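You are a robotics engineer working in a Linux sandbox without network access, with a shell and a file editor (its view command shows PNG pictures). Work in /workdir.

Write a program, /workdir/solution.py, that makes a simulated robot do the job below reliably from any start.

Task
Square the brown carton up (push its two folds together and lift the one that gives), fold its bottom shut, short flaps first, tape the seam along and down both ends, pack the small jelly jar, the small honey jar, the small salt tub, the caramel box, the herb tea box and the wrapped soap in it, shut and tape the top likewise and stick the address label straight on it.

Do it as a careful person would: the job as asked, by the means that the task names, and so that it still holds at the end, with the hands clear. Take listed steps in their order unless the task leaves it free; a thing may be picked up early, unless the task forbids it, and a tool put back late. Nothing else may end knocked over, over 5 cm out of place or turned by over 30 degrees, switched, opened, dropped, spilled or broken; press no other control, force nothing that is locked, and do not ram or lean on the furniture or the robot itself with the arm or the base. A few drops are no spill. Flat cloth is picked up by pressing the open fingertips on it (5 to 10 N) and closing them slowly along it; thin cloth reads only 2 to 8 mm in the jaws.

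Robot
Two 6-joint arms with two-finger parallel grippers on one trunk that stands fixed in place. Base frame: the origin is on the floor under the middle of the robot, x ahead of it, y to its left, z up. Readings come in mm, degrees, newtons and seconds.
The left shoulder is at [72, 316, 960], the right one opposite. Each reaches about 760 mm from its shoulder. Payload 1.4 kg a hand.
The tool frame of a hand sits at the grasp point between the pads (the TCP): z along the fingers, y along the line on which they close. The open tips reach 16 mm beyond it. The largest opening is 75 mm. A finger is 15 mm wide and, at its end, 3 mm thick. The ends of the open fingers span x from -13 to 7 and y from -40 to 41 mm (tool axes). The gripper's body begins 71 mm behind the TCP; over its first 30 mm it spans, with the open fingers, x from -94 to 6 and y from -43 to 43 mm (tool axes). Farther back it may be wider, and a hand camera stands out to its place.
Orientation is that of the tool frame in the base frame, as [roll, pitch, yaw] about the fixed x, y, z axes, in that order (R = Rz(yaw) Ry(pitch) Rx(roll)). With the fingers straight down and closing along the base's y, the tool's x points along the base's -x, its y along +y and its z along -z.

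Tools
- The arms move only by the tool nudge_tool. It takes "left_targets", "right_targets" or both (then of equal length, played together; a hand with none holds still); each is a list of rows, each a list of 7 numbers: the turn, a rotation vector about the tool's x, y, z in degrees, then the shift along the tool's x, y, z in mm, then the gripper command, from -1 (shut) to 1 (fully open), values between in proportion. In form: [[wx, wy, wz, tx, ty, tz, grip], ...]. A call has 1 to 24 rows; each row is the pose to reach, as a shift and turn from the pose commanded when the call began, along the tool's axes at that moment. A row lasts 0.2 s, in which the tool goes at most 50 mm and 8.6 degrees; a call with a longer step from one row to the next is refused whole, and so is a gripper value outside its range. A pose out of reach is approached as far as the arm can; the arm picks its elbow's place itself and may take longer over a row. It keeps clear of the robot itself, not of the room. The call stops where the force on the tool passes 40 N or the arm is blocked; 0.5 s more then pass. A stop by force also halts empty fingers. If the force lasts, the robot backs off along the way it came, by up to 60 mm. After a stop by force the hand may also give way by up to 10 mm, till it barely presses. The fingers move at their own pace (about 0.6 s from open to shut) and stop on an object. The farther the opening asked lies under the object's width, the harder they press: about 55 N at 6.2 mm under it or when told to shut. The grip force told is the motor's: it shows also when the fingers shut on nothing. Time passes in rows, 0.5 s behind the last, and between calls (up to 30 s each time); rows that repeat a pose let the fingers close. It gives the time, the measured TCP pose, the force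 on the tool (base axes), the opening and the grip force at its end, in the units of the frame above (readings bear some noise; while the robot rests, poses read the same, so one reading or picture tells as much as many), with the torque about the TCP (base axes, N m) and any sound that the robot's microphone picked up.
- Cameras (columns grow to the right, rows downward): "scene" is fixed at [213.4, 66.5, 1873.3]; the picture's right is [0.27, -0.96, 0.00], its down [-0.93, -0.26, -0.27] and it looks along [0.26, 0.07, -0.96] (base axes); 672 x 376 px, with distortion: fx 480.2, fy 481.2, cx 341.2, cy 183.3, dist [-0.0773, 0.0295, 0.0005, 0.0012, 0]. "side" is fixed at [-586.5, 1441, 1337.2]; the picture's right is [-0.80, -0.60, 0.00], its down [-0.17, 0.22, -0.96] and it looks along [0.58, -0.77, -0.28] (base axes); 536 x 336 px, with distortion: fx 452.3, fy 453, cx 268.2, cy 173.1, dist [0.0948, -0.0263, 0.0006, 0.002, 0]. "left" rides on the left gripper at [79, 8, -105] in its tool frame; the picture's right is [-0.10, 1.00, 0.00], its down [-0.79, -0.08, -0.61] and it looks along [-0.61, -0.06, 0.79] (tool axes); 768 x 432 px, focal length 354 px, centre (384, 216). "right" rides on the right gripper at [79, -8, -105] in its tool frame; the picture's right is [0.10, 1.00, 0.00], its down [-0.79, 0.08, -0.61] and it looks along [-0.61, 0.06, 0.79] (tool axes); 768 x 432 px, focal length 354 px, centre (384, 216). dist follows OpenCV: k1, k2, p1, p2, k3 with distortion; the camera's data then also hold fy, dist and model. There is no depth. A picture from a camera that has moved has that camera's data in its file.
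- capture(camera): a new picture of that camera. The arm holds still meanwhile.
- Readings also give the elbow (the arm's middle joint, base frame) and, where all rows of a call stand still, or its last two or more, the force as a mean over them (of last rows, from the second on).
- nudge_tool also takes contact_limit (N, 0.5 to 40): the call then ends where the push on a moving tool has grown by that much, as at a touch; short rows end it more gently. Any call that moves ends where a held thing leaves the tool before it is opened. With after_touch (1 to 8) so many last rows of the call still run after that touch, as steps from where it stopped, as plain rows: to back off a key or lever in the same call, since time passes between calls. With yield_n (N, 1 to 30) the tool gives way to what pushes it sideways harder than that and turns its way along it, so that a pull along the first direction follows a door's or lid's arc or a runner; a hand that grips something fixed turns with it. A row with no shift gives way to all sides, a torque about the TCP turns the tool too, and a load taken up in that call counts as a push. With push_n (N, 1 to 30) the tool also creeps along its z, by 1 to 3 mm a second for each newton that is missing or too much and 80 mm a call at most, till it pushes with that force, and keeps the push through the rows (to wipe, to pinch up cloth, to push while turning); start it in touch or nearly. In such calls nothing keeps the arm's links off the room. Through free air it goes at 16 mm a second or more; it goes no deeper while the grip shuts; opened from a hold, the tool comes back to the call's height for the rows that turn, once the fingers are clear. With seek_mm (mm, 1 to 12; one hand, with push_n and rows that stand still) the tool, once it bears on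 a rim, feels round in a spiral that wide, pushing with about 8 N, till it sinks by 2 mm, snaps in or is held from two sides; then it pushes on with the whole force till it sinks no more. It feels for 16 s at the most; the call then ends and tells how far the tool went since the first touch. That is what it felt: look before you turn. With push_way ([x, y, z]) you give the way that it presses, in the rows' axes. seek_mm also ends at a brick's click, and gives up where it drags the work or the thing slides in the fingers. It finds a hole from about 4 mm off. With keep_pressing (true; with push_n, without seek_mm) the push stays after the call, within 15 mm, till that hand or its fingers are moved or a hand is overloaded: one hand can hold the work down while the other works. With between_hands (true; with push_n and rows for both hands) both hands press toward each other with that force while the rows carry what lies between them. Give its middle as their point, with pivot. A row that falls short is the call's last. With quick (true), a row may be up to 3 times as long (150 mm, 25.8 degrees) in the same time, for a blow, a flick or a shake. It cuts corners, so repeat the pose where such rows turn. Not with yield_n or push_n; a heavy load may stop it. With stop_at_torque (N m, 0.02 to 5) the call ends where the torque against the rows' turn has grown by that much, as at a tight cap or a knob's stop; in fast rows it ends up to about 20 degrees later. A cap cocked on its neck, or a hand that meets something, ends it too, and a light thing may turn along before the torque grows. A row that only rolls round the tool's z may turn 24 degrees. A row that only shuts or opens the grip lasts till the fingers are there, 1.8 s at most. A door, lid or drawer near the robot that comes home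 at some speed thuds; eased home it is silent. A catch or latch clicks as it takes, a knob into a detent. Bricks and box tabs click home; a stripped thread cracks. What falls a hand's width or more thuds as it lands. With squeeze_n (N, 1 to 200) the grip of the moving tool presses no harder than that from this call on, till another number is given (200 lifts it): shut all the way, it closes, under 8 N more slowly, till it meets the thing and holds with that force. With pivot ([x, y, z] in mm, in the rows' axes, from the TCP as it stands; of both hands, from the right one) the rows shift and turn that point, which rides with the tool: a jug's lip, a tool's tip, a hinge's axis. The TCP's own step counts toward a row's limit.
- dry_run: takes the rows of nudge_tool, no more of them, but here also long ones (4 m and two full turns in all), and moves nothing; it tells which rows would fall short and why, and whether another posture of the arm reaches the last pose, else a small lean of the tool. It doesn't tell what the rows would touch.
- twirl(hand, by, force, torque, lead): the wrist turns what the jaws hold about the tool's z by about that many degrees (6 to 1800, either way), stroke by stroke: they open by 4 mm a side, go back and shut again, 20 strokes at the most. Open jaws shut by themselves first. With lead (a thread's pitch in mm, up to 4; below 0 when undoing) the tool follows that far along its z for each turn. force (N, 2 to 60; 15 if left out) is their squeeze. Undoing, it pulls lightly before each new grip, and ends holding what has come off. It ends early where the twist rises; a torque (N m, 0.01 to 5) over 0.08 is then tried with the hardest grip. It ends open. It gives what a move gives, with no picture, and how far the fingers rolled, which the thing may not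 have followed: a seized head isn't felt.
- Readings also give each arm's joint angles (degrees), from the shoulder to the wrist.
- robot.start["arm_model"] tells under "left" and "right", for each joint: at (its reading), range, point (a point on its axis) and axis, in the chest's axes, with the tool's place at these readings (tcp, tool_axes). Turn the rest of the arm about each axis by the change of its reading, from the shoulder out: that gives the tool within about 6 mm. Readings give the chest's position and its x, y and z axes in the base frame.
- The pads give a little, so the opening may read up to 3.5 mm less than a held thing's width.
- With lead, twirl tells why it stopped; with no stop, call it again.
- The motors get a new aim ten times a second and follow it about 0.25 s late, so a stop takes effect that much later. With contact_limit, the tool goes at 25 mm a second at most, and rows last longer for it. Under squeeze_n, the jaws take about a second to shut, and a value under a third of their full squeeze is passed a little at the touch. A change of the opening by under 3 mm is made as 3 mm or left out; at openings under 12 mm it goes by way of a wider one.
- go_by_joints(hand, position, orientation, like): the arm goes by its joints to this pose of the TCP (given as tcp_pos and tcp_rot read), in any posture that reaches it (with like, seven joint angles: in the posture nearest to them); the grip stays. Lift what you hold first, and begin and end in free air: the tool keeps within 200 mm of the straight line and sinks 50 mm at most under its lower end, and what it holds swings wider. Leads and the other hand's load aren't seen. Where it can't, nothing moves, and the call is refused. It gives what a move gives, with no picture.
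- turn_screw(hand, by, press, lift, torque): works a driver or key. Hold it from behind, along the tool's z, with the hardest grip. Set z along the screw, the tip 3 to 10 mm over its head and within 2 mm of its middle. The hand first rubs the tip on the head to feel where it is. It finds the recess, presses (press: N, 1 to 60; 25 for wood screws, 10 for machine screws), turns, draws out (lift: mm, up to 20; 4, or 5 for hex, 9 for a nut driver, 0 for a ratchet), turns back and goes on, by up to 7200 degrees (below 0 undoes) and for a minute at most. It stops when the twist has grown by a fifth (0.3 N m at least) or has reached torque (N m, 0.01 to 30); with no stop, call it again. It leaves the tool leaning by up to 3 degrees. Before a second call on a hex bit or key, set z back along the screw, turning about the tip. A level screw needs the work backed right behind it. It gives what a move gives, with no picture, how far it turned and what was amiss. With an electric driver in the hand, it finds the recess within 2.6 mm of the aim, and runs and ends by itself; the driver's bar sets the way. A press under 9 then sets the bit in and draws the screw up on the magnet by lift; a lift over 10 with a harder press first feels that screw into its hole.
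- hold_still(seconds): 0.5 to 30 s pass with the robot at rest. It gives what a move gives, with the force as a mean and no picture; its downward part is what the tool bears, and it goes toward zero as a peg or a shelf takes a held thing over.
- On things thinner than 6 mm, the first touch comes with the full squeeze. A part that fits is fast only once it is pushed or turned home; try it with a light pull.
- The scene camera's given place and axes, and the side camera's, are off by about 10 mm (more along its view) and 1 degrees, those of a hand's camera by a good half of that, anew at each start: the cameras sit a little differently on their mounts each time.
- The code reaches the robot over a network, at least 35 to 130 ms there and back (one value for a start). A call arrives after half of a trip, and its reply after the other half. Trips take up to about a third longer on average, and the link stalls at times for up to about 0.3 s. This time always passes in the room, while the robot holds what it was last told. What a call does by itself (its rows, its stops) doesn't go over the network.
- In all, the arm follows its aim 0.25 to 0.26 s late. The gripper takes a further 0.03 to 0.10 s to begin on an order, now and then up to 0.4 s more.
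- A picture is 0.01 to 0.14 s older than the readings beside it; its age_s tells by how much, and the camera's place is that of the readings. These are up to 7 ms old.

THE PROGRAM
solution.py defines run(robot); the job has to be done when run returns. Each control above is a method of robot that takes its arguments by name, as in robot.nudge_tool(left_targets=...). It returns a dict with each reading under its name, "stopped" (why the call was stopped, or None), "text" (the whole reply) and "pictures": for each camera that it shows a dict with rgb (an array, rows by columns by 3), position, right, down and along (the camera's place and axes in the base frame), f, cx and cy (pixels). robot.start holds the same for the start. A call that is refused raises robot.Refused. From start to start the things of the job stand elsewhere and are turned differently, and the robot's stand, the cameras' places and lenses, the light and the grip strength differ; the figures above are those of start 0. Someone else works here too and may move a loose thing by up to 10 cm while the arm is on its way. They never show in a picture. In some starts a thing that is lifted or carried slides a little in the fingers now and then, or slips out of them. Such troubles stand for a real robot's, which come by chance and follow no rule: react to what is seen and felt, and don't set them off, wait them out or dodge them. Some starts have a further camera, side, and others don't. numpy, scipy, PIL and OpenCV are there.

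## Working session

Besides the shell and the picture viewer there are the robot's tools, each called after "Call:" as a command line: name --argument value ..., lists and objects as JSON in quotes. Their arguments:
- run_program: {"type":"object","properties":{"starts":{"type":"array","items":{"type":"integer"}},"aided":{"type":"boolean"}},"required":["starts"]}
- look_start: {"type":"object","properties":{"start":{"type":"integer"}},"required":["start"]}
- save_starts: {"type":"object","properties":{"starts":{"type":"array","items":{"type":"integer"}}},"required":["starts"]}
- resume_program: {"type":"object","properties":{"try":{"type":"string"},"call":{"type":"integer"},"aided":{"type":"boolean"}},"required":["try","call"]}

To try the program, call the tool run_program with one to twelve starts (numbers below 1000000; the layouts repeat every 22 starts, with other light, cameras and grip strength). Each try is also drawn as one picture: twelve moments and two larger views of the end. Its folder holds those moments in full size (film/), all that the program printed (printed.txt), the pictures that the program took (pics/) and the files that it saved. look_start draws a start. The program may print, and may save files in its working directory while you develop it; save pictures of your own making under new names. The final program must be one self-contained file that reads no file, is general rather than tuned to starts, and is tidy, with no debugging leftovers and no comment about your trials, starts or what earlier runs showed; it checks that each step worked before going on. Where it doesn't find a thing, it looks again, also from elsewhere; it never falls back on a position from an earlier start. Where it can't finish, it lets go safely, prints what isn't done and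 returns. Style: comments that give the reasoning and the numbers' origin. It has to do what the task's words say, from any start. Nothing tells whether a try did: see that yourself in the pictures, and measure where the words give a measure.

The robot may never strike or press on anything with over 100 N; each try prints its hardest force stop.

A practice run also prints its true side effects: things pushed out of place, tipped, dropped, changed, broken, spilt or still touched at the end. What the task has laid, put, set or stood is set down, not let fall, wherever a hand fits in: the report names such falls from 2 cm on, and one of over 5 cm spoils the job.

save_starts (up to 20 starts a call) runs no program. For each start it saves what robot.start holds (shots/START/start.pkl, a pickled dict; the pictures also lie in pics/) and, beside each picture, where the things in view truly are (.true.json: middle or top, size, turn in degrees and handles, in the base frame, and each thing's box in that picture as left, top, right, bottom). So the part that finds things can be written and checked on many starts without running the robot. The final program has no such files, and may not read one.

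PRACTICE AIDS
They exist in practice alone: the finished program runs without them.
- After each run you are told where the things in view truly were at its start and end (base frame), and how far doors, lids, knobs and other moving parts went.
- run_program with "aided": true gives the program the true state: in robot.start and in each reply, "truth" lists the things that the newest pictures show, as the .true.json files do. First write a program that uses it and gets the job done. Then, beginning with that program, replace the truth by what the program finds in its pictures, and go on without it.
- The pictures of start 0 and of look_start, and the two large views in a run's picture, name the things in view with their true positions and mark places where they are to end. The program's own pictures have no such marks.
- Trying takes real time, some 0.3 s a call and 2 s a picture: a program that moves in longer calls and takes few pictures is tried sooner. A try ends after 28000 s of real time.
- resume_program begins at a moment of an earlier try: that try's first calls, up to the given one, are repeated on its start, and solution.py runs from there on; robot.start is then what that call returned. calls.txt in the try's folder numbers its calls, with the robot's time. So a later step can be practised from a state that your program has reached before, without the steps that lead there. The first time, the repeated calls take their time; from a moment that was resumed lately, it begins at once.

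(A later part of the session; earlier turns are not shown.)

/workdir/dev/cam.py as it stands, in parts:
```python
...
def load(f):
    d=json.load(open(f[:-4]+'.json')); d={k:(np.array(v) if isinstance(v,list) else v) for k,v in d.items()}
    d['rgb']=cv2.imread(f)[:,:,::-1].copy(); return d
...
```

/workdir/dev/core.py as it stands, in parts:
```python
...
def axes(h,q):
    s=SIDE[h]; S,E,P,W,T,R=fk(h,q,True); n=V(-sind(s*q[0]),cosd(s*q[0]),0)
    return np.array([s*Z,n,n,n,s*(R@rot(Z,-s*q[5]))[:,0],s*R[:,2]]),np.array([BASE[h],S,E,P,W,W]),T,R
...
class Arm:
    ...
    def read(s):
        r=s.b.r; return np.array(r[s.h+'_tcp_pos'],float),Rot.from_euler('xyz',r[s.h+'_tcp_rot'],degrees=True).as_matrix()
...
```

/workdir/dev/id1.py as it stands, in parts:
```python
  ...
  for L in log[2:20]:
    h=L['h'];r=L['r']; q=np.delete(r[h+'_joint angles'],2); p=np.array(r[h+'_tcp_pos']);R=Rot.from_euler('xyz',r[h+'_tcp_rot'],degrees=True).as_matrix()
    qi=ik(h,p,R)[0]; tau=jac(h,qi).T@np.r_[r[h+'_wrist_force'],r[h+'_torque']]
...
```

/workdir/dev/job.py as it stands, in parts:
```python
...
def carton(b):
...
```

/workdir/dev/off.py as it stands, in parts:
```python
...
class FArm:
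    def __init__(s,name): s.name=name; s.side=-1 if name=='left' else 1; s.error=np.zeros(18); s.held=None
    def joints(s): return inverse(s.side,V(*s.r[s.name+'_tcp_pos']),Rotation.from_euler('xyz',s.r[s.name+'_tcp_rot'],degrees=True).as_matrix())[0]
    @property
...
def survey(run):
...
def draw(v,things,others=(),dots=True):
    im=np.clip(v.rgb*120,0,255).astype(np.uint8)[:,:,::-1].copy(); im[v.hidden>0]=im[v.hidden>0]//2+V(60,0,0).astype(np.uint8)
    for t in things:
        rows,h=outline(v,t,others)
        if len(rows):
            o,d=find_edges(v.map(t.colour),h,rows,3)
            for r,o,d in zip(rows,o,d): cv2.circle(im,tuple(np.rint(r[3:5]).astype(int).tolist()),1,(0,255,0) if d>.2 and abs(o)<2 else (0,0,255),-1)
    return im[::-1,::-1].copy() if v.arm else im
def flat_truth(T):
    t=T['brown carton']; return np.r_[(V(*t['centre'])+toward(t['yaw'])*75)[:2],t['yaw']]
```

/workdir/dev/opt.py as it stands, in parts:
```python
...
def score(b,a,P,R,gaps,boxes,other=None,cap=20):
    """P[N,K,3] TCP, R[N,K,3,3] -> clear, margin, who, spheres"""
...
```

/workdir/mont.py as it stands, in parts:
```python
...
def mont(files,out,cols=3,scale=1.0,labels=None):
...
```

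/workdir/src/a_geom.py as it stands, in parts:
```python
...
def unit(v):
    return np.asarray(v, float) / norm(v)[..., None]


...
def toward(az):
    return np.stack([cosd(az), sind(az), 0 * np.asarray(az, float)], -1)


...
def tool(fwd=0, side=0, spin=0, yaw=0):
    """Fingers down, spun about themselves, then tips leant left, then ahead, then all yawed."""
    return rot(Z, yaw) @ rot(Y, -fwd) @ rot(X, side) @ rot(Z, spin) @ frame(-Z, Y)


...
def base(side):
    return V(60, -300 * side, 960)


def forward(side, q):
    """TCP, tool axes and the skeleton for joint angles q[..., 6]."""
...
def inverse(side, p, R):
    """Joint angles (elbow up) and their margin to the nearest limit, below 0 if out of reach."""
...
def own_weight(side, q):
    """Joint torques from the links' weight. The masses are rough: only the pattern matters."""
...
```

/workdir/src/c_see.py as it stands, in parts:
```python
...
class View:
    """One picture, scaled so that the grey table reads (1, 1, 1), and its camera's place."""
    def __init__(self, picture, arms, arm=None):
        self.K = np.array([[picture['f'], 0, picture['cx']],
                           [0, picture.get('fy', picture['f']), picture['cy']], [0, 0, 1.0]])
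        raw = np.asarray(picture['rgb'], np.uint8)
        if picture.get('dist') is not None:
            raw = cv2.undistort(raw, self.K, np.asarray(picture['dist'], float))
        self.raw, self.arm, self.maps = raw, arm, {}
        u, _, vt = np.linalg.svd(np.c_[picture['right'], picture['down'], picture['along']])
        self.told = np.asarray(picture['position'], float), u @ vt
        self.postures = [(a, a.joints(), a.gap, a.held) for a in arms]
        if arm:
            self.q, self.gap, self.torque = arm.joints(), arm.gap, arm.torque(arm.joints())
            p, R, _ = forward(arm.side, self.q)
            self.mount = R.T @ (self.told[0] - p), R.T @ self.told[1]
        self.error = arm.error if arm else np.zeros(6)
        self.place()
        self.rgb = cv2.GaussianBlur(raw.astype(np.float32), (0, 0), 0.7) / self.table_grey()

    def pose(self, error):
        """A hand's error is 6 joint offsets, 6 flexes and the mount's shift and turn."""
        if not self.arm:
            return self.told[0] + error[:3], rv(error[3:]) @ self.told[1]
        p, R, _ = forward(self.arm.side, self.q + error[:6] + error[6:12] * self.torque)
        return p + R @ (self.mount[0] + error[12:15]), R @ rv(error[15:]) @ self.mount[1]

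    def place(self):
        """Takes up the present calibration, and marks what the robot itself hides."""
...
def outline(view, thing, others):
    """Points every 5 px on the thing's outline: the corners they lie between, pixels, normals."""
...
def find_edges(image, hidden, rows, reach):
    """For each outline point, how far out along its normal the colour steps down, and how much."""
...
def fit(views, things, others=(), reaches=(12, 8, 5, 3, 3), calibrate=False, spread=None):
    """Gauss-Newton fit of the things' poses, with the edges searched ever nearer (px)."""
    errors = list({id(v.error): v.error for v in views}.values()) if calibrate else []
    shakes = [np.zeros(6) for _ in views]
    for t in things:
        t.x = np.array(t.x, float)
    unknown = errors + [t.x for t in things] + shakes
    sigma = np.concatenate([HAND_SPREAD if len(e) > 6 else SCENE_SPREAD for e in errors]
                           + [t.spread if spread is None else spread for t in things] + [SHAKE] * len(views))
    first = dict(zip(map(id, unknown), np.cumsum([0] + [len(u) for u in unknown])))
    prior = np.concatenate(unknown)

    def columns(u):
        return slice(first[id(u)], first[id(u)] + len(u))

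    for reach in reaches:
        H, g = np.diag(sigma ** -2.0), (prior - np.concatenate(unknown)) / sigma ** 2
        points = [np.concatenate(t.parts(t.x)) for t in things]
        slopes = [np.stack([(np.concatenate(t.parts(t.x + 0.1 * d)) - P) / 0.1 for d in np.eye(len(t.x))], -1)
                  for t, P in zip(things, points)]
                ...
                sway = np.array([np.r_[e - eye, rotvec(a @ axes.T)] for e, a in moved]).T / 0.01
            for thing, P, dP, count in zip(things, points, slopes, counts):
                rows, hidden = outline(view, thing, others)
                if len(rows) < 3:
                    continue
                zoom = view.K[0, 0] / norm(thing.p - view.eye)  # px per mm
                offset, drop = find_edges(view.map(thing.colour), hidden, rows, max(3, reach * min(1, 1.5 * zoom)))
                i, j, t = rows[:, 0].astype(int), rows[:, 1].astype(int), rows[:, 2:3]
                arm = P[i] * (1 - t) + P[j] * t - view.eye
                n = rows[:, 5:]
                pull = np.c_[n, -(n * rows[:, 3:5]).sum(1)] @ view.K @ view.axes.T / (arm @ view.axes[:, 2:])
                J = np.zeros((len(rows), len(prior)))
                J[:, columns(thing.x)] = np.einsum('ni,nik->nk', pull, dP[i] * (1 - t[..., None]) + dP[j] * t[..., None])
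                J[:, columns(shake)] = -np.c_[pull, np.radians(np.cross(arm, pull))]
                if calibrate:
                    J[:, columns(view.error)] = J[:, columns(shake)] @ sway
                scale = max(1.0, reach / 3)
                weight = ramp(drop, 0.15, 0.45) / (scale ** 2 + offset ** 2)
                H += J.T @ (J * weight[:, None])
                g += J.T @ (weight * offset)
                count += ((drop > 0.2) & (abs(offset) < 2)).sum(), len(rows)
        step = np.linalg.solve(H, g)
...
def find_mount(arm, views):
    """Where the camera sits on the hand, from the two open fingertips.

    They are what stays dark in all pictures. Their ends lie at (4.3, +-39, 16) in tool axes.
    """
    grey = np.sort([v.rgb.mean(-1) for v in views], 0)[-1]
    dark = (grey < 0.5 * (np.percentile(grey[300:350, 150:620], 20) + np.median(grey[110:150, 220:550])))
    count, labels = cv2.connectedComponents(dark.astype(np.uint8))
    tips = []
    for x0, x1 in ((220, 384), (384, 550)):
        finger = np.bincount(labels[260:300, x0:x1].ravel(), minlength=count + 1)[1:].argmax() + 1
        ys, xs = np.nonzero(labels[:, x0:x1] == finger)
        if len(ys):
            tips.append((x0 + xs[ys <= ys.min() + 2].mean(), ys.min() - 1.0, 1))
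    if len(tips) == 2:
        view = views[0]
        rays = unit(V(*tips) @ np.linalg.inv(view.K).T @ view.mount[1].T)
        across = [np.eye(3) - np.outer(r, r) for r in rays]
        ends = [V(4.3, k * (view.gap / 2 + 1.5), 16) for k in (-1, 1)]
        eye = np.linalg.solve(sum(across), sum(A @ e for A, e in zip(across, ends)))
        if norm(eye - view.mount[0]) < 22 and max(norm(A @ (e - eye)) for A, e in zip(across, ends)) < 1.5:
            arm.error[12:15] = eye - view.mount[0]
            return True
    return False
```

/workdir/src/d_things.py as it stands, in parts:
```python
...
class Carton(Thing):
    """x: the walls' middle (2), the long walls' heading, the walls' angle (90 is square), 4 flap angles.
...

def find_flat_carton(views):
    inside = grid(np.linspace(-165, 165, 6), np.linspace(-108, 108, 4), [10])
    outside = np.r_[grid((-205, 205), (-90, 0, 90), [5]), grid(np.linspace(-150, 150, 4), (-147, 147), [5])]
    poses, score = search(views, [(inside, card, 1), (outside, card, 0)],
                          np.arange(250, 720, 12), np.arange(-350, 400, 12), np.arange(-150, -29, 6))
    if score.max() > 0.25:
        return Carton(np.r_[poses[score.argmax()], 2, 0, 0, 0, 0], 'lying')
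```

View /workdir/v/a.png

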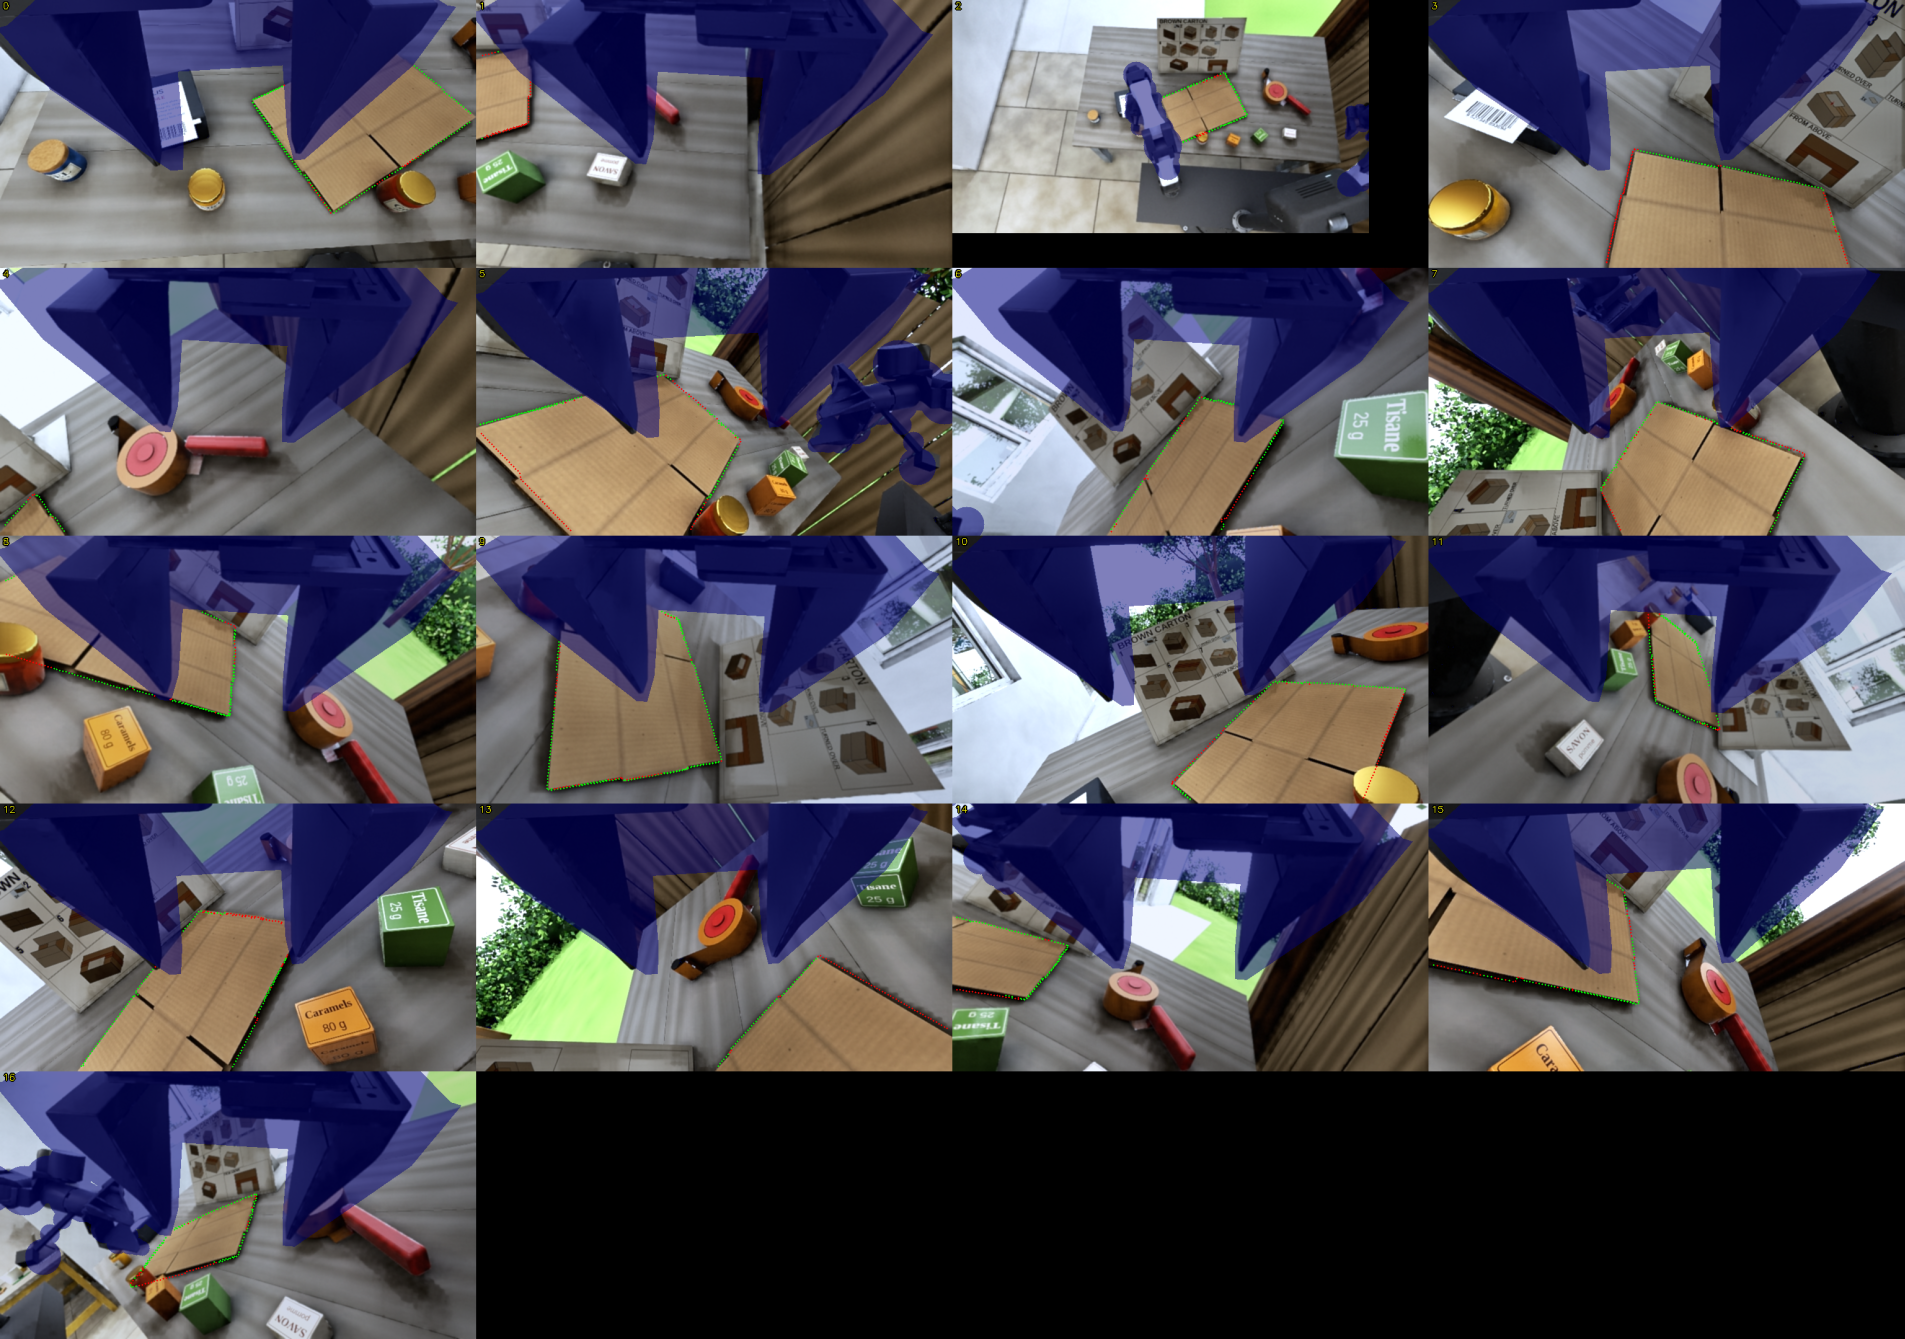

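```bash
cd /workdir/src; python3 - <<'E'
s=open('d_things.py').read()
s=s.replace('''def find_flat_carton(views):''','''def lit_card(warm, green, bright):
    return np.clip(warm * bright / 0.22, 0, 1.3)


class Sheet(Thing):
    """The upper faces of the flat carton. Its cut edges lie in shadow, so these give the sharper outline."""
    spread = V(40, 40, 10)

    def parts(self, x):
        a = toward(x[2])  # to the right; the short wall lies on the left and slopes down to its fold
        faces = []
        for u0, u1, w0, w1 in ((-185, -35, -47, 47), (-35, 185, -50.5, 50.5), (-182, -39, 47, 123),
                               (-182, -39, -123, -47), (-31, 181, 50.5, 126.5), (-31, 181, -126.5, -50.5)):
            faces.append(np.array([V(x[0], x[1], TABLE + 13 + min(u + 35, 0) * 0.035) + a * u + np.cross(Z, a) * w
                                   for u in (u0, u1) for w in (w0, w1)]))
        return faces


def find_flat_carton(views):''').replace("return Carton(np.r_[poses[score.argmax()], 2, 0, 0, 0, 0], 'lying')","return Sheet('flat carton', lit_card, poses[score.argmax()])")
open('d_things.py','w').write(s)
s=open('c_see.py').read()
s=s.replace('''    prior = np.concatenate(unknown)
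''','''    prior = np.concatenate([np.r_[np.zeros(12), arm.shift, 0, 0, 0] if arm else np.zeros(6)
                            for arm in cameras] + unknown[len(errors):])
''').replace('''    errors = list({id(v.error): v.error for v in views}.values()) if calibrate else []
''','''    cameras = {v.arm: v.error for v in views} if calibrate else {}
    errors = list(cameras.values())
''').replace("arm.error[12:15] = eye - view.mount[0]","arm.error[12:15] = arm.shift = eye - view.mount[0]")
s=s.replace("arm = P[i] * (1 - t)","sight = P[i] * (1 - t)").replace("(arm @ view.axes[:, 2:])","(sight @ view.axes[:, 2:])").replace("np.cross(arm, pull)","np.cross(sight, pull)")
open('c_see.py','w').write(s)
E
cd ../dev; sed -i 's/s.held=None/s.held=None; s.shift=np.zeros(3)/' off.py; cat > t1.py <<'E'
from off import *
for s in sys.argv[1:]:
    t0=time.process_time(); arms,views,T=survey(f'055_start{s}'); t1=time.process_time()
    print(s,[find_mount(a,[v for v in views if v.arm is a]) for a in arms.values()],[a.error[12:15] for a in arms.values()])
    for v in views: v.place()
    c=find_flat_carton(views[:3]); t2=time.process_time()
    for R in((45,45,45),(30,30,30),(20,20,12,12),(8,8,5,5),(3,3,3)):
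        fit(views,[c],reaches=R,calibrate=True)
        for v in views: v.place()
        print('  ',c.x[:3]-flat_truth(T),round(c.support,2),end='')
    print(' t',V(t1-t0,t2-t1,time.process_time()-t2))
    for a in arms.values(): print('    ',a.error[:6],(a.error[6:12]*10).round(),a.error[12:15]-a.shift,a.error[15:])
mont([draw(v,[c]) for v in views[:16]],'/workdir/v/a.png',4,.62)
E
export OMP_NUM_THREADS=1 OPENBLAS_NUM_THREADS=1; python3 t1.py 1 5 7 14 18 9
```

```text
1 [True, True] [array([-1.3, -9.3,  2.4]), array([-0. , -1.5,  0.7])]
   [-7.2  4.4  0.7] 0.32   [-7.3  5.8  0.7] 0.71   [-6.9  4.   0.5] 0.85   [-6.2  2.7  0.3] 0.83   [-5.4  2.6  0.3] 0.8 t [0.5 0.8 2.8]
     [ 1.  -1.1  0.6  0.9  2.4 -0.7] [ 0.  1. -0.  9. -1. 11.] [ 0.7 -0.   0.2] [-0.2  0.1  0.1]
     [ 0.1 -2.   1.7 -0.5  0.3  1.7] [0. 1. 1. 6. 4. 4.] [ 0.   0.4 -0.1] [ 0.1 -0.  -0.5]
5 [True, True] [array([0.2, 3.6, 2.3]), array([-4.4, -0.5, -3.6])]
   [-9.5 -6.6 -1.1] 0.58   [-10.3  -6.6  -1.1] 0.78   [-10.   -6.8  -1.3] 0.84   [-9.  -7.2 -1.4] 0.81   [-8.5 -8.1 -1.5] 0.79 t [0.6 0.7 2.8]
     [ 0.9 -1.4  0.3 -0.6 -1.9 -0.3] [0. 1. 0. 7. 6. 7.] [ 0.4 -0.1 -0.6] [-0.5  0.3  0.2]
     [-3.1 -1.2  1.   2.8 -3.6  0.9] [ 0.  2. -0. 13. 13. -2.] [ 0.8  0.1 -0.3] [-0.1  0.1 -0.1]
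7 [True, True] [array([-6.5,  0.1,  6.3]), array([-12.5,   3.2,   8.5])]
   [ -4.7 -10.7  -0.5] 0.71   [-4.6 -9.8 -0.4] 0.79   [-5.2 -8.6 -0.3] 0.88   [-4.  -8.5 -0.3] 0.87   [-2.5 -9.8 -0.4] 0.86 t [0.5 0.7 2.5]
     [ 1.7 -1.1  0.3 -1.   1.9  1.4] [0. 0. 1. 5. 7. 7.] [ 0.3 -0.1 -0.2] [0.2 0.2 0. ]
     [-0.8 -0.7  0.5  1.5  0.2 -2.4] [ 0.  1. -0.  6.  7.  5.] [ 0.6 -0.1  0.2] [ 0.1 -0.1 -0.1]
14 [False, True] [array([0., 0., 0.]), array([-7.6, -6.2,  1.3])]
   [-10.6  11.6   0.8] 0.52   [-11.5  11.2   0.7] 0.69   [-11.6  11.1   0.7] 0.87   [-10.6  10.5   0.7] 0.87   [-10.5  13.1   0.8] 0.81 t [0.5 0.8 2.5]
     [-1.6  0.2  0.8 -0.8 -0.2  3.3] [ 0.  1.  1. -0. -5. 13.] [-3.6 -1.1  1.7] [0.1 0.1 1.1]
     [ 1.6 -1.8  1.  -1.3 -0.2  1.7] [ 0.  1. -0.  7.  7.  6.] [-0.1  0.  -0.1] [-0.3 -0.2  0.2]
18 [True, True] [array([-5. , -2.1,  8.1]), array([-6. ,  3.5, -7.5])]
   [-1.1  1.1  0.5] 0.65   [-1.2  0.4  0.4] 0.78   [ 0.2 -0.7  0.3] 0.9   [ 1.1 -1.1  0.1] 0.89   [ 1.6 -1.5  0.1] 0.85 t [0.5 0.7 2.6]
     [ 0.6 -0.  -0.6  0.2  1.4  0.4] [ 0.  0. -1.  6.  3.  6.] [ 0.9 -0.2  0.1] [-0.   0.3  0.4]
     [-0.2 -1.3  0.5 -0.7 -0.5 -2.1] [0. 1. 0. 6. 9. 6.] [ 0.6 -0.   0.7] [ 0.3 -0.2 -0.2]
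9 [True, True] [array([-0.9,  2.7,  4.1]), array([ 7.3, -1.8, -9.5])]
   [ -3.6 -23.6  -3.8] 0.42   [ -3.7 -27.4  -4.2] 0.67   [ -3.5 -28.3  -4.2] 0.85   [ -2.  -29.   -4.2] 0.87   [ -0.4 -29.6  -4.2] 0.81 t [0.5 0.7 2.6]
     [ 4.5 -0.4 -0.8 -2.7  2.6  1. ] [ 0.  1.  0.  5. -4.  7.] [ 0.6 -0.4 -0.1] [-0.6  0.1  0.6]
     [-3.3 -0.8  1.   4.9  1.3  0.3] [0. 1. 0. 7. 5. 4.] [-0.6 -0.   0.4] [0.1 0.2 0.1]
```

View /workdir/v/a.png

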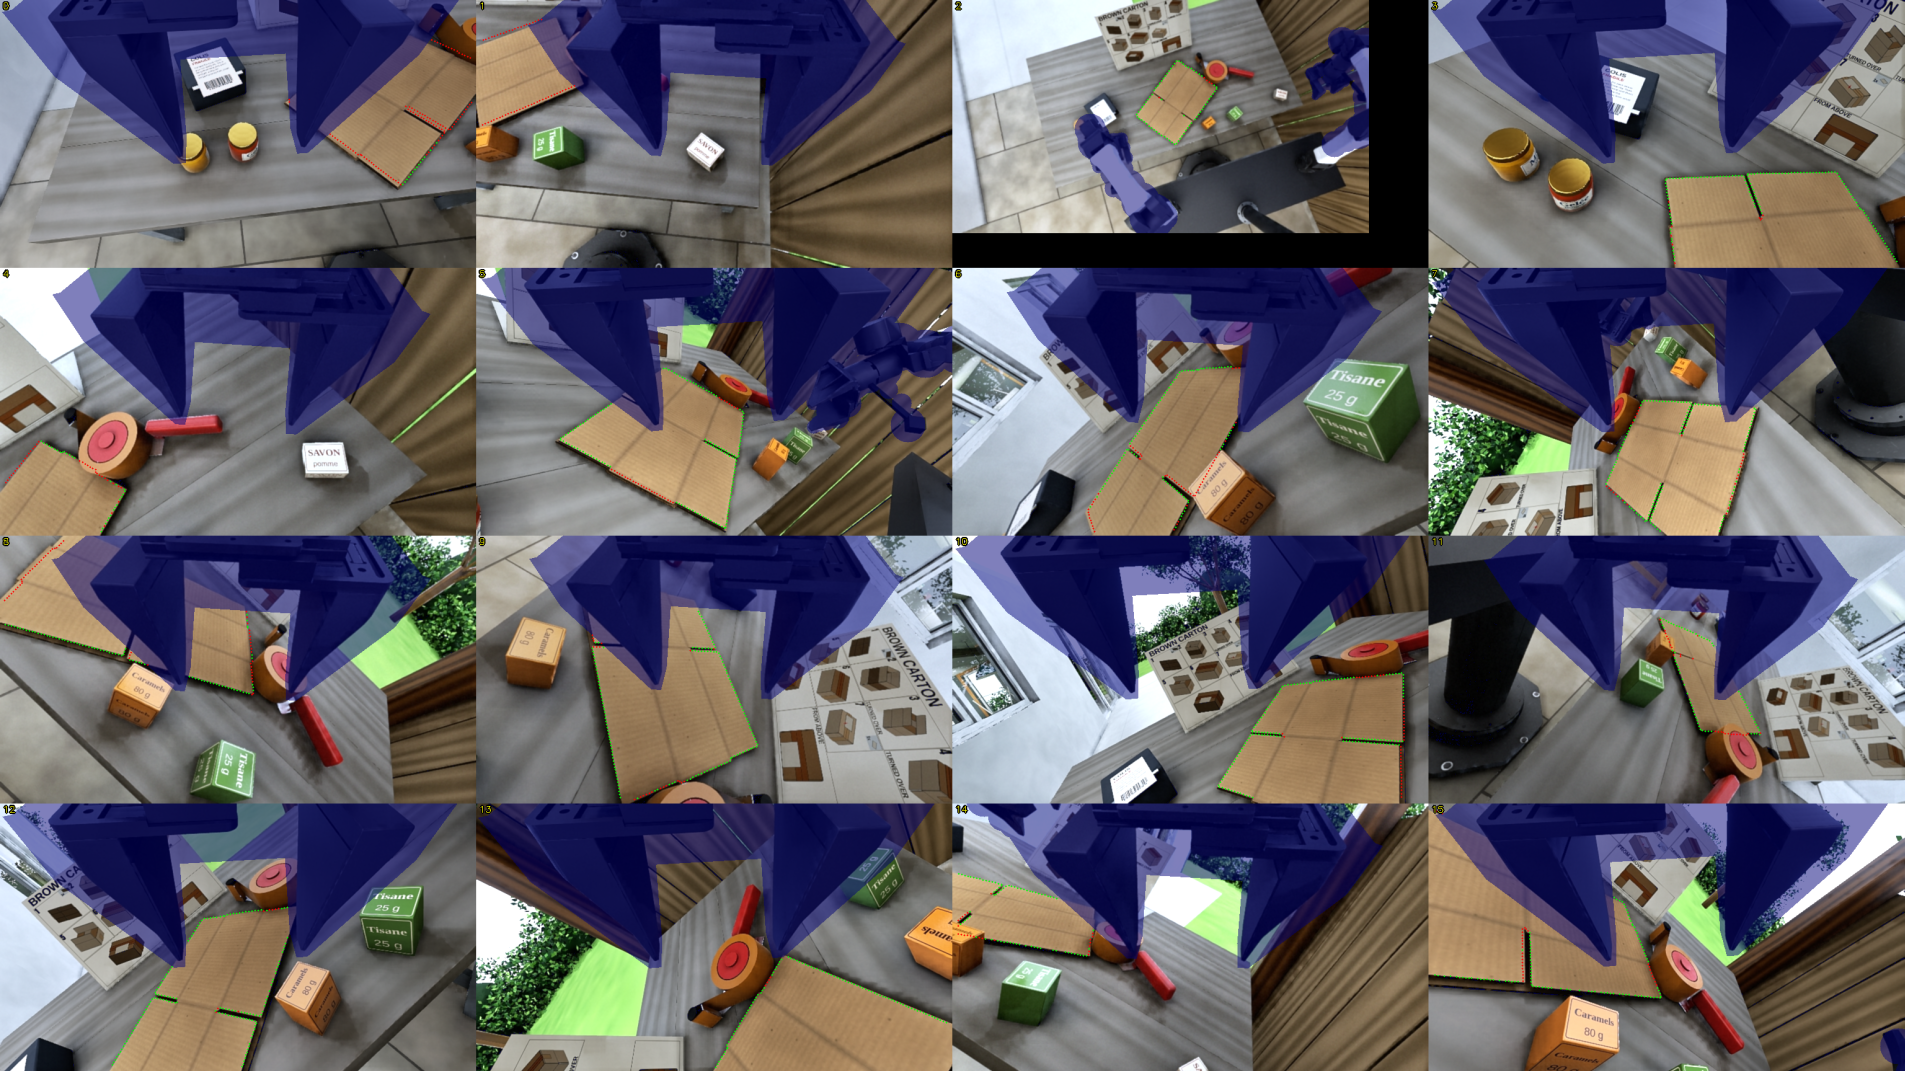

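```bash
cd /workdir/dev; cat > t2.py <<'E'
from off import *
import off
out={}
for s in (1,5,7,9,14,18):
    arms,views,T=survey(f'055_start{s}'); log=pickle.load(open(f'/workdir/runs/055_start{s}/log.pkl','rb'))[1]
    for a in arms.values(): find_mount(a,[v for v in views if v.arm is a])
    for v in views: v.place()
    c=find_flat_carton(views[:3]); fit(views,[c],reaches=(45,45,30,30,20,12,8,5),calibrate=True)
    D=[]
    for v,L in zip(views,log):
        if not v.arm: continue
        v.place(); e0=v.pose(v.error); sh=np.zeros(6)
        # free camera: reuse scene-type error
        w=View.__new__(View); w.__dict__.update(v.__dict__); w.arm=None; w.told=e0; w.error=np.zeros(6)
        fit([w],[c],reaches=(15,15,10,8,5,3,3,3),calibrate=True,spread=V(.001,.001,.001))
        rows,h=outline(w,c,()); 
        if len(rows)<40: continue
        o,d=find_edges(w.map(c.colour),h,rows,3); ok=(d>.3)&(abs(o)<1.5); P=np.concatenate(c.parts(np.r_[flat_truth(T)])); i,j,t=rows[:,0].astype(int),rows[:,1].astype(int),rows[:,2:3]
        D.append(dict(side=v.arm.side,q=v.q,mount=v.mount,shift=v.arm.shift,P=(P[i]*(1-t)+P[j]*t)[ok],e=(rows[:,3:5]+rows[:,5:]*o[:,None])[ok],n=rows[ok,5:],lag=L['lag'][v.arm.name],qc=L['qc'][v.arm.name],rms=o[ok].std(),sup=ok.mean()))
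    print(s,[(len(d['P']),round(float(d['sup']),2)) for d in D]); out[s]=D,flat_truth(T)
pickle.dump(out,open('obs55.pkl','wb'))
E
cat > t3.py <<'E'
from off import *
from scipy.optimize import least_squares
out=pickle.load(open('obs55.pkl','rb'))
N={'off':6,'flex':6,'mt':3,'mr':3,'base':3,'tilt':2,'len':4,'dir':6,'play':6,'tcp':3,'scale':6}
S={'off':[2]*6,'flex':[.05]*3+[.4]*3,'mt':[.7]*3,'mr':[.6]*3,'base':[15]*3,'tilt':[1]*2,'len':[5]*4,'dir':[.3]*6,'play':[.5]*6,'tcp':[5]*3,'scale':[1]*6}
F0=V(.08,.08,.08,.65,.65,.65)
def cam(d,x):
    import off
    t=own_weight(d['side'],d['q']); q=d['q']+x['off']+(F0+x['flex'])*t+x['dir']*np.sign(d['lag'])+x['play']*np.tanh(t*V(2,2,2,20,20,20))+x['scale']*(d['q']-V(0,30,90,40,90,0))/50
    p,R,(S_,E,P,W,_,_)=forward(d['side'],q); b=base(d['side'])
    p=p+unit(S_-b)*x['len'][0]+unit(E-S_)*x['len'][1]+unit(P-E)*x['len'][2]+unit(W-P)*x['len'][3]+R@x['tcp']
    Tl=rv(np.r_[x['tilt'],0]); p=b+x['base']+Tl@(p-b); R=Tl@R
    return p+R@(d['mount'][0]+d['shift']+x['mt']),R@rv(x['mr'])@d['mount'][1]
def solve(D,on,show=False):
    keys=['off','flex','mt','mr']+on; sig=np.concatenate([S[k] for k in keys])
    def un(v):
        x={k:np.zeros(n) for k,n in N.items()}; i=0
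        for k in keys: x[k]=v[i:i+N[k]]; i+=N[k]
        return x
    def res(v):
        x=un(v); o=[v/sig]
        for d in D:
            c,R=cam(d,x); Q=(d['P'][::3]-c)@R; o.append(((Q[:,:2]/Q[:,2:]*353.9+[384,216]-d['e'][::3])*d['n'][::3]).sum(1)/1.5)
        return np.concatenate(o)
    r=least_squares(res,0*sig,x_scale=sig,loss='soft_l1',max_nfev=12); x=un(r.x)
    if show: print('      ',*[f'{k}{x[k]}' for k in ['off']+on])
    return 1.5*r.fun[len(sig):].std()
for s,(D,c) in out.items():
    for side in(-1,1):
        d=[x for x in D if x['side']==side and x['sup']>.6]
        print(s,side,len(d),*[f"{'+'.join(on)} {solve(d,on):.2f}" for on in([],['base'],['tilt'],['len'],['dir'],['play'],['scale'])]); solve(d,['base','dir'],True)
E
export OMP_NUM_THREADS=1 OPENBLAS_NUM_THREADS=1; python3 t2.py; time python3 t3.py
```

```text
1 [(58, 0.62), (79, 0.65), (60, 0.73), (133, 0.93), (66, 0.65), (82, 0.54), (88, 0.79), (110, 0.67), (99, 0.61), (116, 0.77), (88, 0.58), (145, 0.82), (154, 0.69), (140, 0.66), (138, 0.76), (97, 0.54)]
5 [(31, 0.23), (71, 0.51), (59, 0.97), (84, 0.56), (85, 0.78), (60, 0.51), (83, 0.43), (72, 0.71), (93, 0.74), (76, 0.54), (120, 0.49), (62, 0.45), (105, 0.86), (94, 0.85), (31, 0.26)]
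7 [(29, 0.29), (32, 0.67), (97, 0.63), (46, 0.81), (93, 0.54), (117, 0.7), (79, 0.51), (99, 0.88), (109, 0.57), (104, 0.52), (64, 0.71), (128, 0.68), (104, 0.98), (59, 0.75), (99, 0.58), (71, 0.73)]
9 [(79, 0.69), (46, 0.85), (133, 0.9), (51, 0.77), (138, 0.78), (108, 0.69), (143, 0.86), (108, 0.84), (121, 0.74), (174, 0.91), (65, 0.64), (135, 0.83), (90, 0.89), (71, 0.68), (105, 0.76), (76, 0.65)]
14 [(129, 0.79), (112, 0.7), (138, 0.76), (85, 0.69), (150, 0.91), (83, 0.63), (25, 0.14), (156, 0.78), (45, 0.49), (138, 0.81), (96, 0.97), (63, 0.69), (113, 0.8), (56, 0.52)]
18 [(73, 0.78), (75, 0.63), (88, 0.98), (115, 0.85), (58, 0.42), (85, 0.88), (119, 0.63), (72, 0.66), (119, 0.97), (102, 0.63), (176, 0.72), (132, 0.76), (148, 0.83), (126, 0.88), (132, 0.67)]
1 -1 8  1.65 base 0.98 tilt 0.77 len 1.22 dir 1.25 play 1.52 scale 1.34
       off[ 1.1 -1.9  1.3  0.8  2.3 -0.9] base[12.4 -3.   1.5] dir[-0.2 -0.1 -0.  -0.  -0.1 -0.2]
1 1 5  0.84 base 0.42 tilt 0.58 len 0.77 dir 0.44 play 0.60 scale 0.58
       off[-0.5 -1.9  2.7 -1.3 -0.1  1.9] base[5.1 1.7 5.4] dir[-0.  -0.1  0.  -0.1 -0.1  0.1]
5 -1 2  0.46 base 0.40 tilt 0.45 len 0.40 dir 0.42 play 0.44 scale 0.41
       off[-0.7 -0.3  0.6 -1.4 -2.3 -0.6] base[3.3 3.6 5. ] dir[-0.1  0.   0.1 -0.  -0.  -0. ]
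5 1 4  0.88 base 0.51 tilt 0.78 len 0.75 dir 0.67 play 0.77 scale 1.03
       off[-2.6 -1.   1.3  2.1 -4.7 -0.2] base[10.6  2.1 -0.5] dir[-0.  -0.1  0.1 -0.2  0.  -0.1]
7 -1 3  0.40 base 0.37 tilt 0.40 len 0.38 dir 0.34 play 0.36 scale 0.34
       off[ 1.  -1.4  0.1 -0.5  1.8  1. ] base[ 0.1  3.2 -1.4] dir[ 0.1  0.1 -0.  -0.   0.   0.1]
7 1 7  1.49 base 0.77 tilt 1.01 len 0.92 dir 1.00 play 1.36 scale 1.15
       off[-0.3 -1.3  1.4  0.9 -0.  -2.3] base[8.9 7.8 1.7] dir[-0.1 -0.3 -0.1 -0.  -0.2 -0.1]
9 -1 8  1.78 base 0.78 tilt 1.44 len 1.75 dir 1.38 play 1.72 scale 1.44
       off[-0.1 -1.   0.4 -3.7  2.5  0.4] base[-11.1  -9.5   5.4] dir[-0.1 -0.1 -0.  -0.1 -0.1 -0.1]
9 1 8  3.70 base 0.82 tilt 1.87 len 3.07 dir 3.54 play 3.61 scale 3.34
       off[ 1.  -0.9  2.6  3.6  1.   0.1] base[36.2 -3.4  4.8] dir[-0.2  0.1  0.  -0.  -0.1 -0. ]
14 -1 8  1.70 base 1.01 tilt 0.89 len 1.31 dir 1.80 play 1.26 scale 2.44
       off[-0.4 -0.6 -1.   1.5 -0.4  5.4] base[ 8.2 -0.2 -2.8] dir[-0.2 -0.  -0.  -0.  -0.1 -0.1]
14 1 3  0.47 base 0.55 tilt 0.28 len 0.36 dir 0.32 play 0.46 scale 0.28
       off[-0.  -1.   0.  -1.  -0.3  1.4] base[-2.7 -1.8  4.3] dir[-0.   0.1  0.1 -0.   0.  -0. ]
18 -1 7  0.96 base 0.69 tilt 0.56 len 0.86 dir 0.71 play 0.81 scale 0.88
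       off[ 0.5 -0.8 -0.4 -0.3  1.4 -0.1] base[ 2.2 -1.7  1.9] dir[-0.1  0.   0.2  0.2 -0.  -0. ]
18 1 7  0.91 base 0.53 tilt 0.67 len 0.79 dir 0.54 play 0.86 scale 0.73
       off[-0.2 -1.7  2.6 -2.5 -0.6 -2.6] base[0.6 2.9 7.4] dir[-0.1 -0.1 -0.  -0.1 -0.1 -0. ]
real	0m55.661s
user	0m54.567s
sys	0m0.079s
```

```bash
cd /workdir/dev; cat > t4.py <<'E'
exec(open('t3.py').read().split('for s,(D,c) in out')[0].replace("    return 1.5*r.fun[len(sig):].std()","    return 1.5*r.fun[len(sig):].std(),x"))
sets=[]
for s,(D,c) in out.items():
    st=pickle.load(open(f'../runs/055_start{s}/log.pkl','rb'))[0]
    for side in(-1,1): sets.append((s,side,[x for x in D if x['side']==side and x['sup']>.45],st))
for s in(0,17):
    log=pickle.load(open(f'../runs/009_start{s}/fit.pkl','rb')); st=pickle.load(open(f'../runs/009_start{s}/log.pkl','rb'))[0]
    for h,side in(('left',-1),('right',1)):
        D=[]
        for L in log:
            if L['h']!=h or 'true' not in L or len(L['obs'][0])<90 or L['med']>.3: continue
            r=L['r']; p=V(*r[h+'_tcp_pos']);R=Rotation.from_euler('xyz',r[h+'_tcp_rot'],degrees=True).as_matrix(); pic=L['pic']; u,_,vt=np.linalg.svd(np.c_[pic['right'],pic['down'],pic['along']])
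            D.append(dict(side=side,q=inverse(side,p,R)[0],mount=(R.T@(pic['position']-p),R.T@u@vt),shift=0,P=L['obs'][0],e=L['obs'][1],n=L['obs'][2],lag=L['q1']-L['q0']))
        sets.append((s,side,D,st))
res=[]
for s,side,D,st in sets:
    S['mt']=[5]*3 if s in(0,17) or (s,side)==(14,-1) else [.7]*3
    h='left' if side<0 else 'right'; q0=np.delete(V(*st[h+'_joint angles']),2)
    r0,x=solve(D,['base','dir']); r1,x1=solve(D,['base','dir','tilt']); r2,x2=solve(D,['base','dir','tcp','len'])
    def e(q): return forward(side,q+x['off']+(F0+x['flex'])*own_weight(side,q))[0]+x['base']-forward(side,q)[0]
    print(s,side,len(D),f'{r0:.2f} {r1:.2f} {r2:.2f}',x['off'],x['base'],'tilt',x1['tilt'],'at start',e(q0),'at work',e(inverse(side,V(450,-200*side,780),tool())[0]))
    res.append((side,x,q0))
pickle.dump(res,open('res55.pkl','wb'))
E
export OMP_NUM_THREADS=1 OPENBLAS_NUM_THREADS=1; time python3 t4.py
```

```text
1 -1 8 0.67 0.49 0.60 [ 1.1 -1.9  1.3  0.8  2.3 -0.9] [12.4 -3.   1.5] tilt [-0.3 -1. ] at start [4.6 3.3 1.9] at work [ 3.3 -1.4  2.9]
1 1 8 0.46 0.40 0.40 [-0.2 -2.3  2.1 -0.8  0.2  2. ] [7.3 0.1 2.8] tilt [-0.3 -0.5] at start [ 1.4 -3.9  0.6] at work [-0.3 -2.   2.3]
5 -1 6 0.55 0.39 0.38 [ 0.1 -1.9  0.9 -0.9 -1.9  0.3] [5.3 4.  0.7] tilt [ 0.4 -1. ] at start [ 2.9 -1.5  0.5] at work [ 2.2 -1.5 -0.4]
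5 1 6 0.50 0.42 0.56 [-1.4 -1.8  1.2  3.  -3.9  1.1] [16.3 -3.8 -4.2] tilt [-0.5 -0.5] at start [  0.6 -11.9  -0.1] at work [-2.1 -5.2 -0.6]
7 -1 7 0.56 0.55 0.60 [ 1.5 -1.6  1.3 -1.8  2.1  0.9] [3.9 4.7 4.1] tilt [-0.1 -0.5] at start [4.8 3.1 1.5] at work [ 2.5 -0.   1.5]
7 1 8 0.52 0.45 0.50 [-0.3 -1.1  1.   1.1  0.  -2.3] [8.1 7.4 1.7] tilt [ 0.  -0.7] at start [-1.7  6.6  1.1] at work [-1.5  0.9  1.3]
9 -1 8 0.59 0.51 0.57 [-0.1 -1.   0.4 -3.7  2.5  0.4] [-11.1  -9.5   5.4] tilt [-0.1 -1. ] at start [-0.8  0.7  2.7] at work [ 1.8 -4.6  0.3]
9 1 8 0.93 0.37 0.69 [ 1.  -0.9  2.6  3.6  1.   0.1] [36.2 -3.4  4.8] tilt [-0.4 -1. ] at start [ 15.7 -22.7  -2.2] at work [ 4.3 -7.1  1.1]
14 -1 8 0.71 0.49 0.64 [-0.4 -1.  -0.5  1.5 -0.5  2.4] [ 7.5 -0.3 -2. ] tilt [ 0.3 -0.9] at start [ 2.6 -2.6  1.5] at work [ 3.2  0.7 -1.1]
14 1 5 0.42 0.25 0.40 [-0.2 -2.1  1.5 -1.6 -0.1  1.2] [-0.   2.4  4.8] tilt [-0.1 -1. ] at start [0.3 2.1 4. ] at work [-1.1  2.   4.3]
18 -1 7 0.57 0.50 0.51 [ 0.5 -0.8 -0.4 -0.3  1.4 -0.1] [ 2.2 -1.7  1.9] tilt [-0.2 -0.8] at start [ 4.3 -1.3  1.5] at work [ 3.6 -1.5  0. ]
18 1 7 0.45 0.38 0.43 [-0.2 -1.7  2.6 -2.5 -0.6 -2.6] [0.6 2.9 7.4] tilt [ 0.2 -0.6] at start [-1.8 -0.1  1.3] at work [-3.3  0.1  3.2]
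0 -1 22 0.68 0.65 0.67 [-0.4 -1.7  0.7  0.8 -1.3  0.4] [ 7.   1.6 -1.6] tilt [ 0.  -0.7] at start [ 3.5 -6.1 -0.6] at work [0.1 2.  1.3]
0 1 22 0.82 0.71 0.78 [-0.4  0.4 -0.5 -1.1  0.2  1.4] [-5.8  1.3  5.7] tilt [-0.3 -1. ] at start [-0.3  4.3  1.4] at work [-2.   0.2  0.3]
17 -1 22 0.59 0.59 0.57 [-0.1 -0.6 -0.2  2.9  0.2 -0.5] [11.5  0.2 -2.4] tilt [-0.  -0.2] at start [-0.2  4.6  1.2] at work [0.5 4.3 1.4]
17 1 21 1.21 1.19 1.21 [-0.8 -0.1  0.3 -4.6  0.4 -1. ] [-22.1   5.6   7.4] tilt [-0.8  0.1] at start [-3.4 10.   3.4] at work [-3.5  2.1  2.7]
real	1m6.788s
user	1m6.300s
sys	0m0.124s
```

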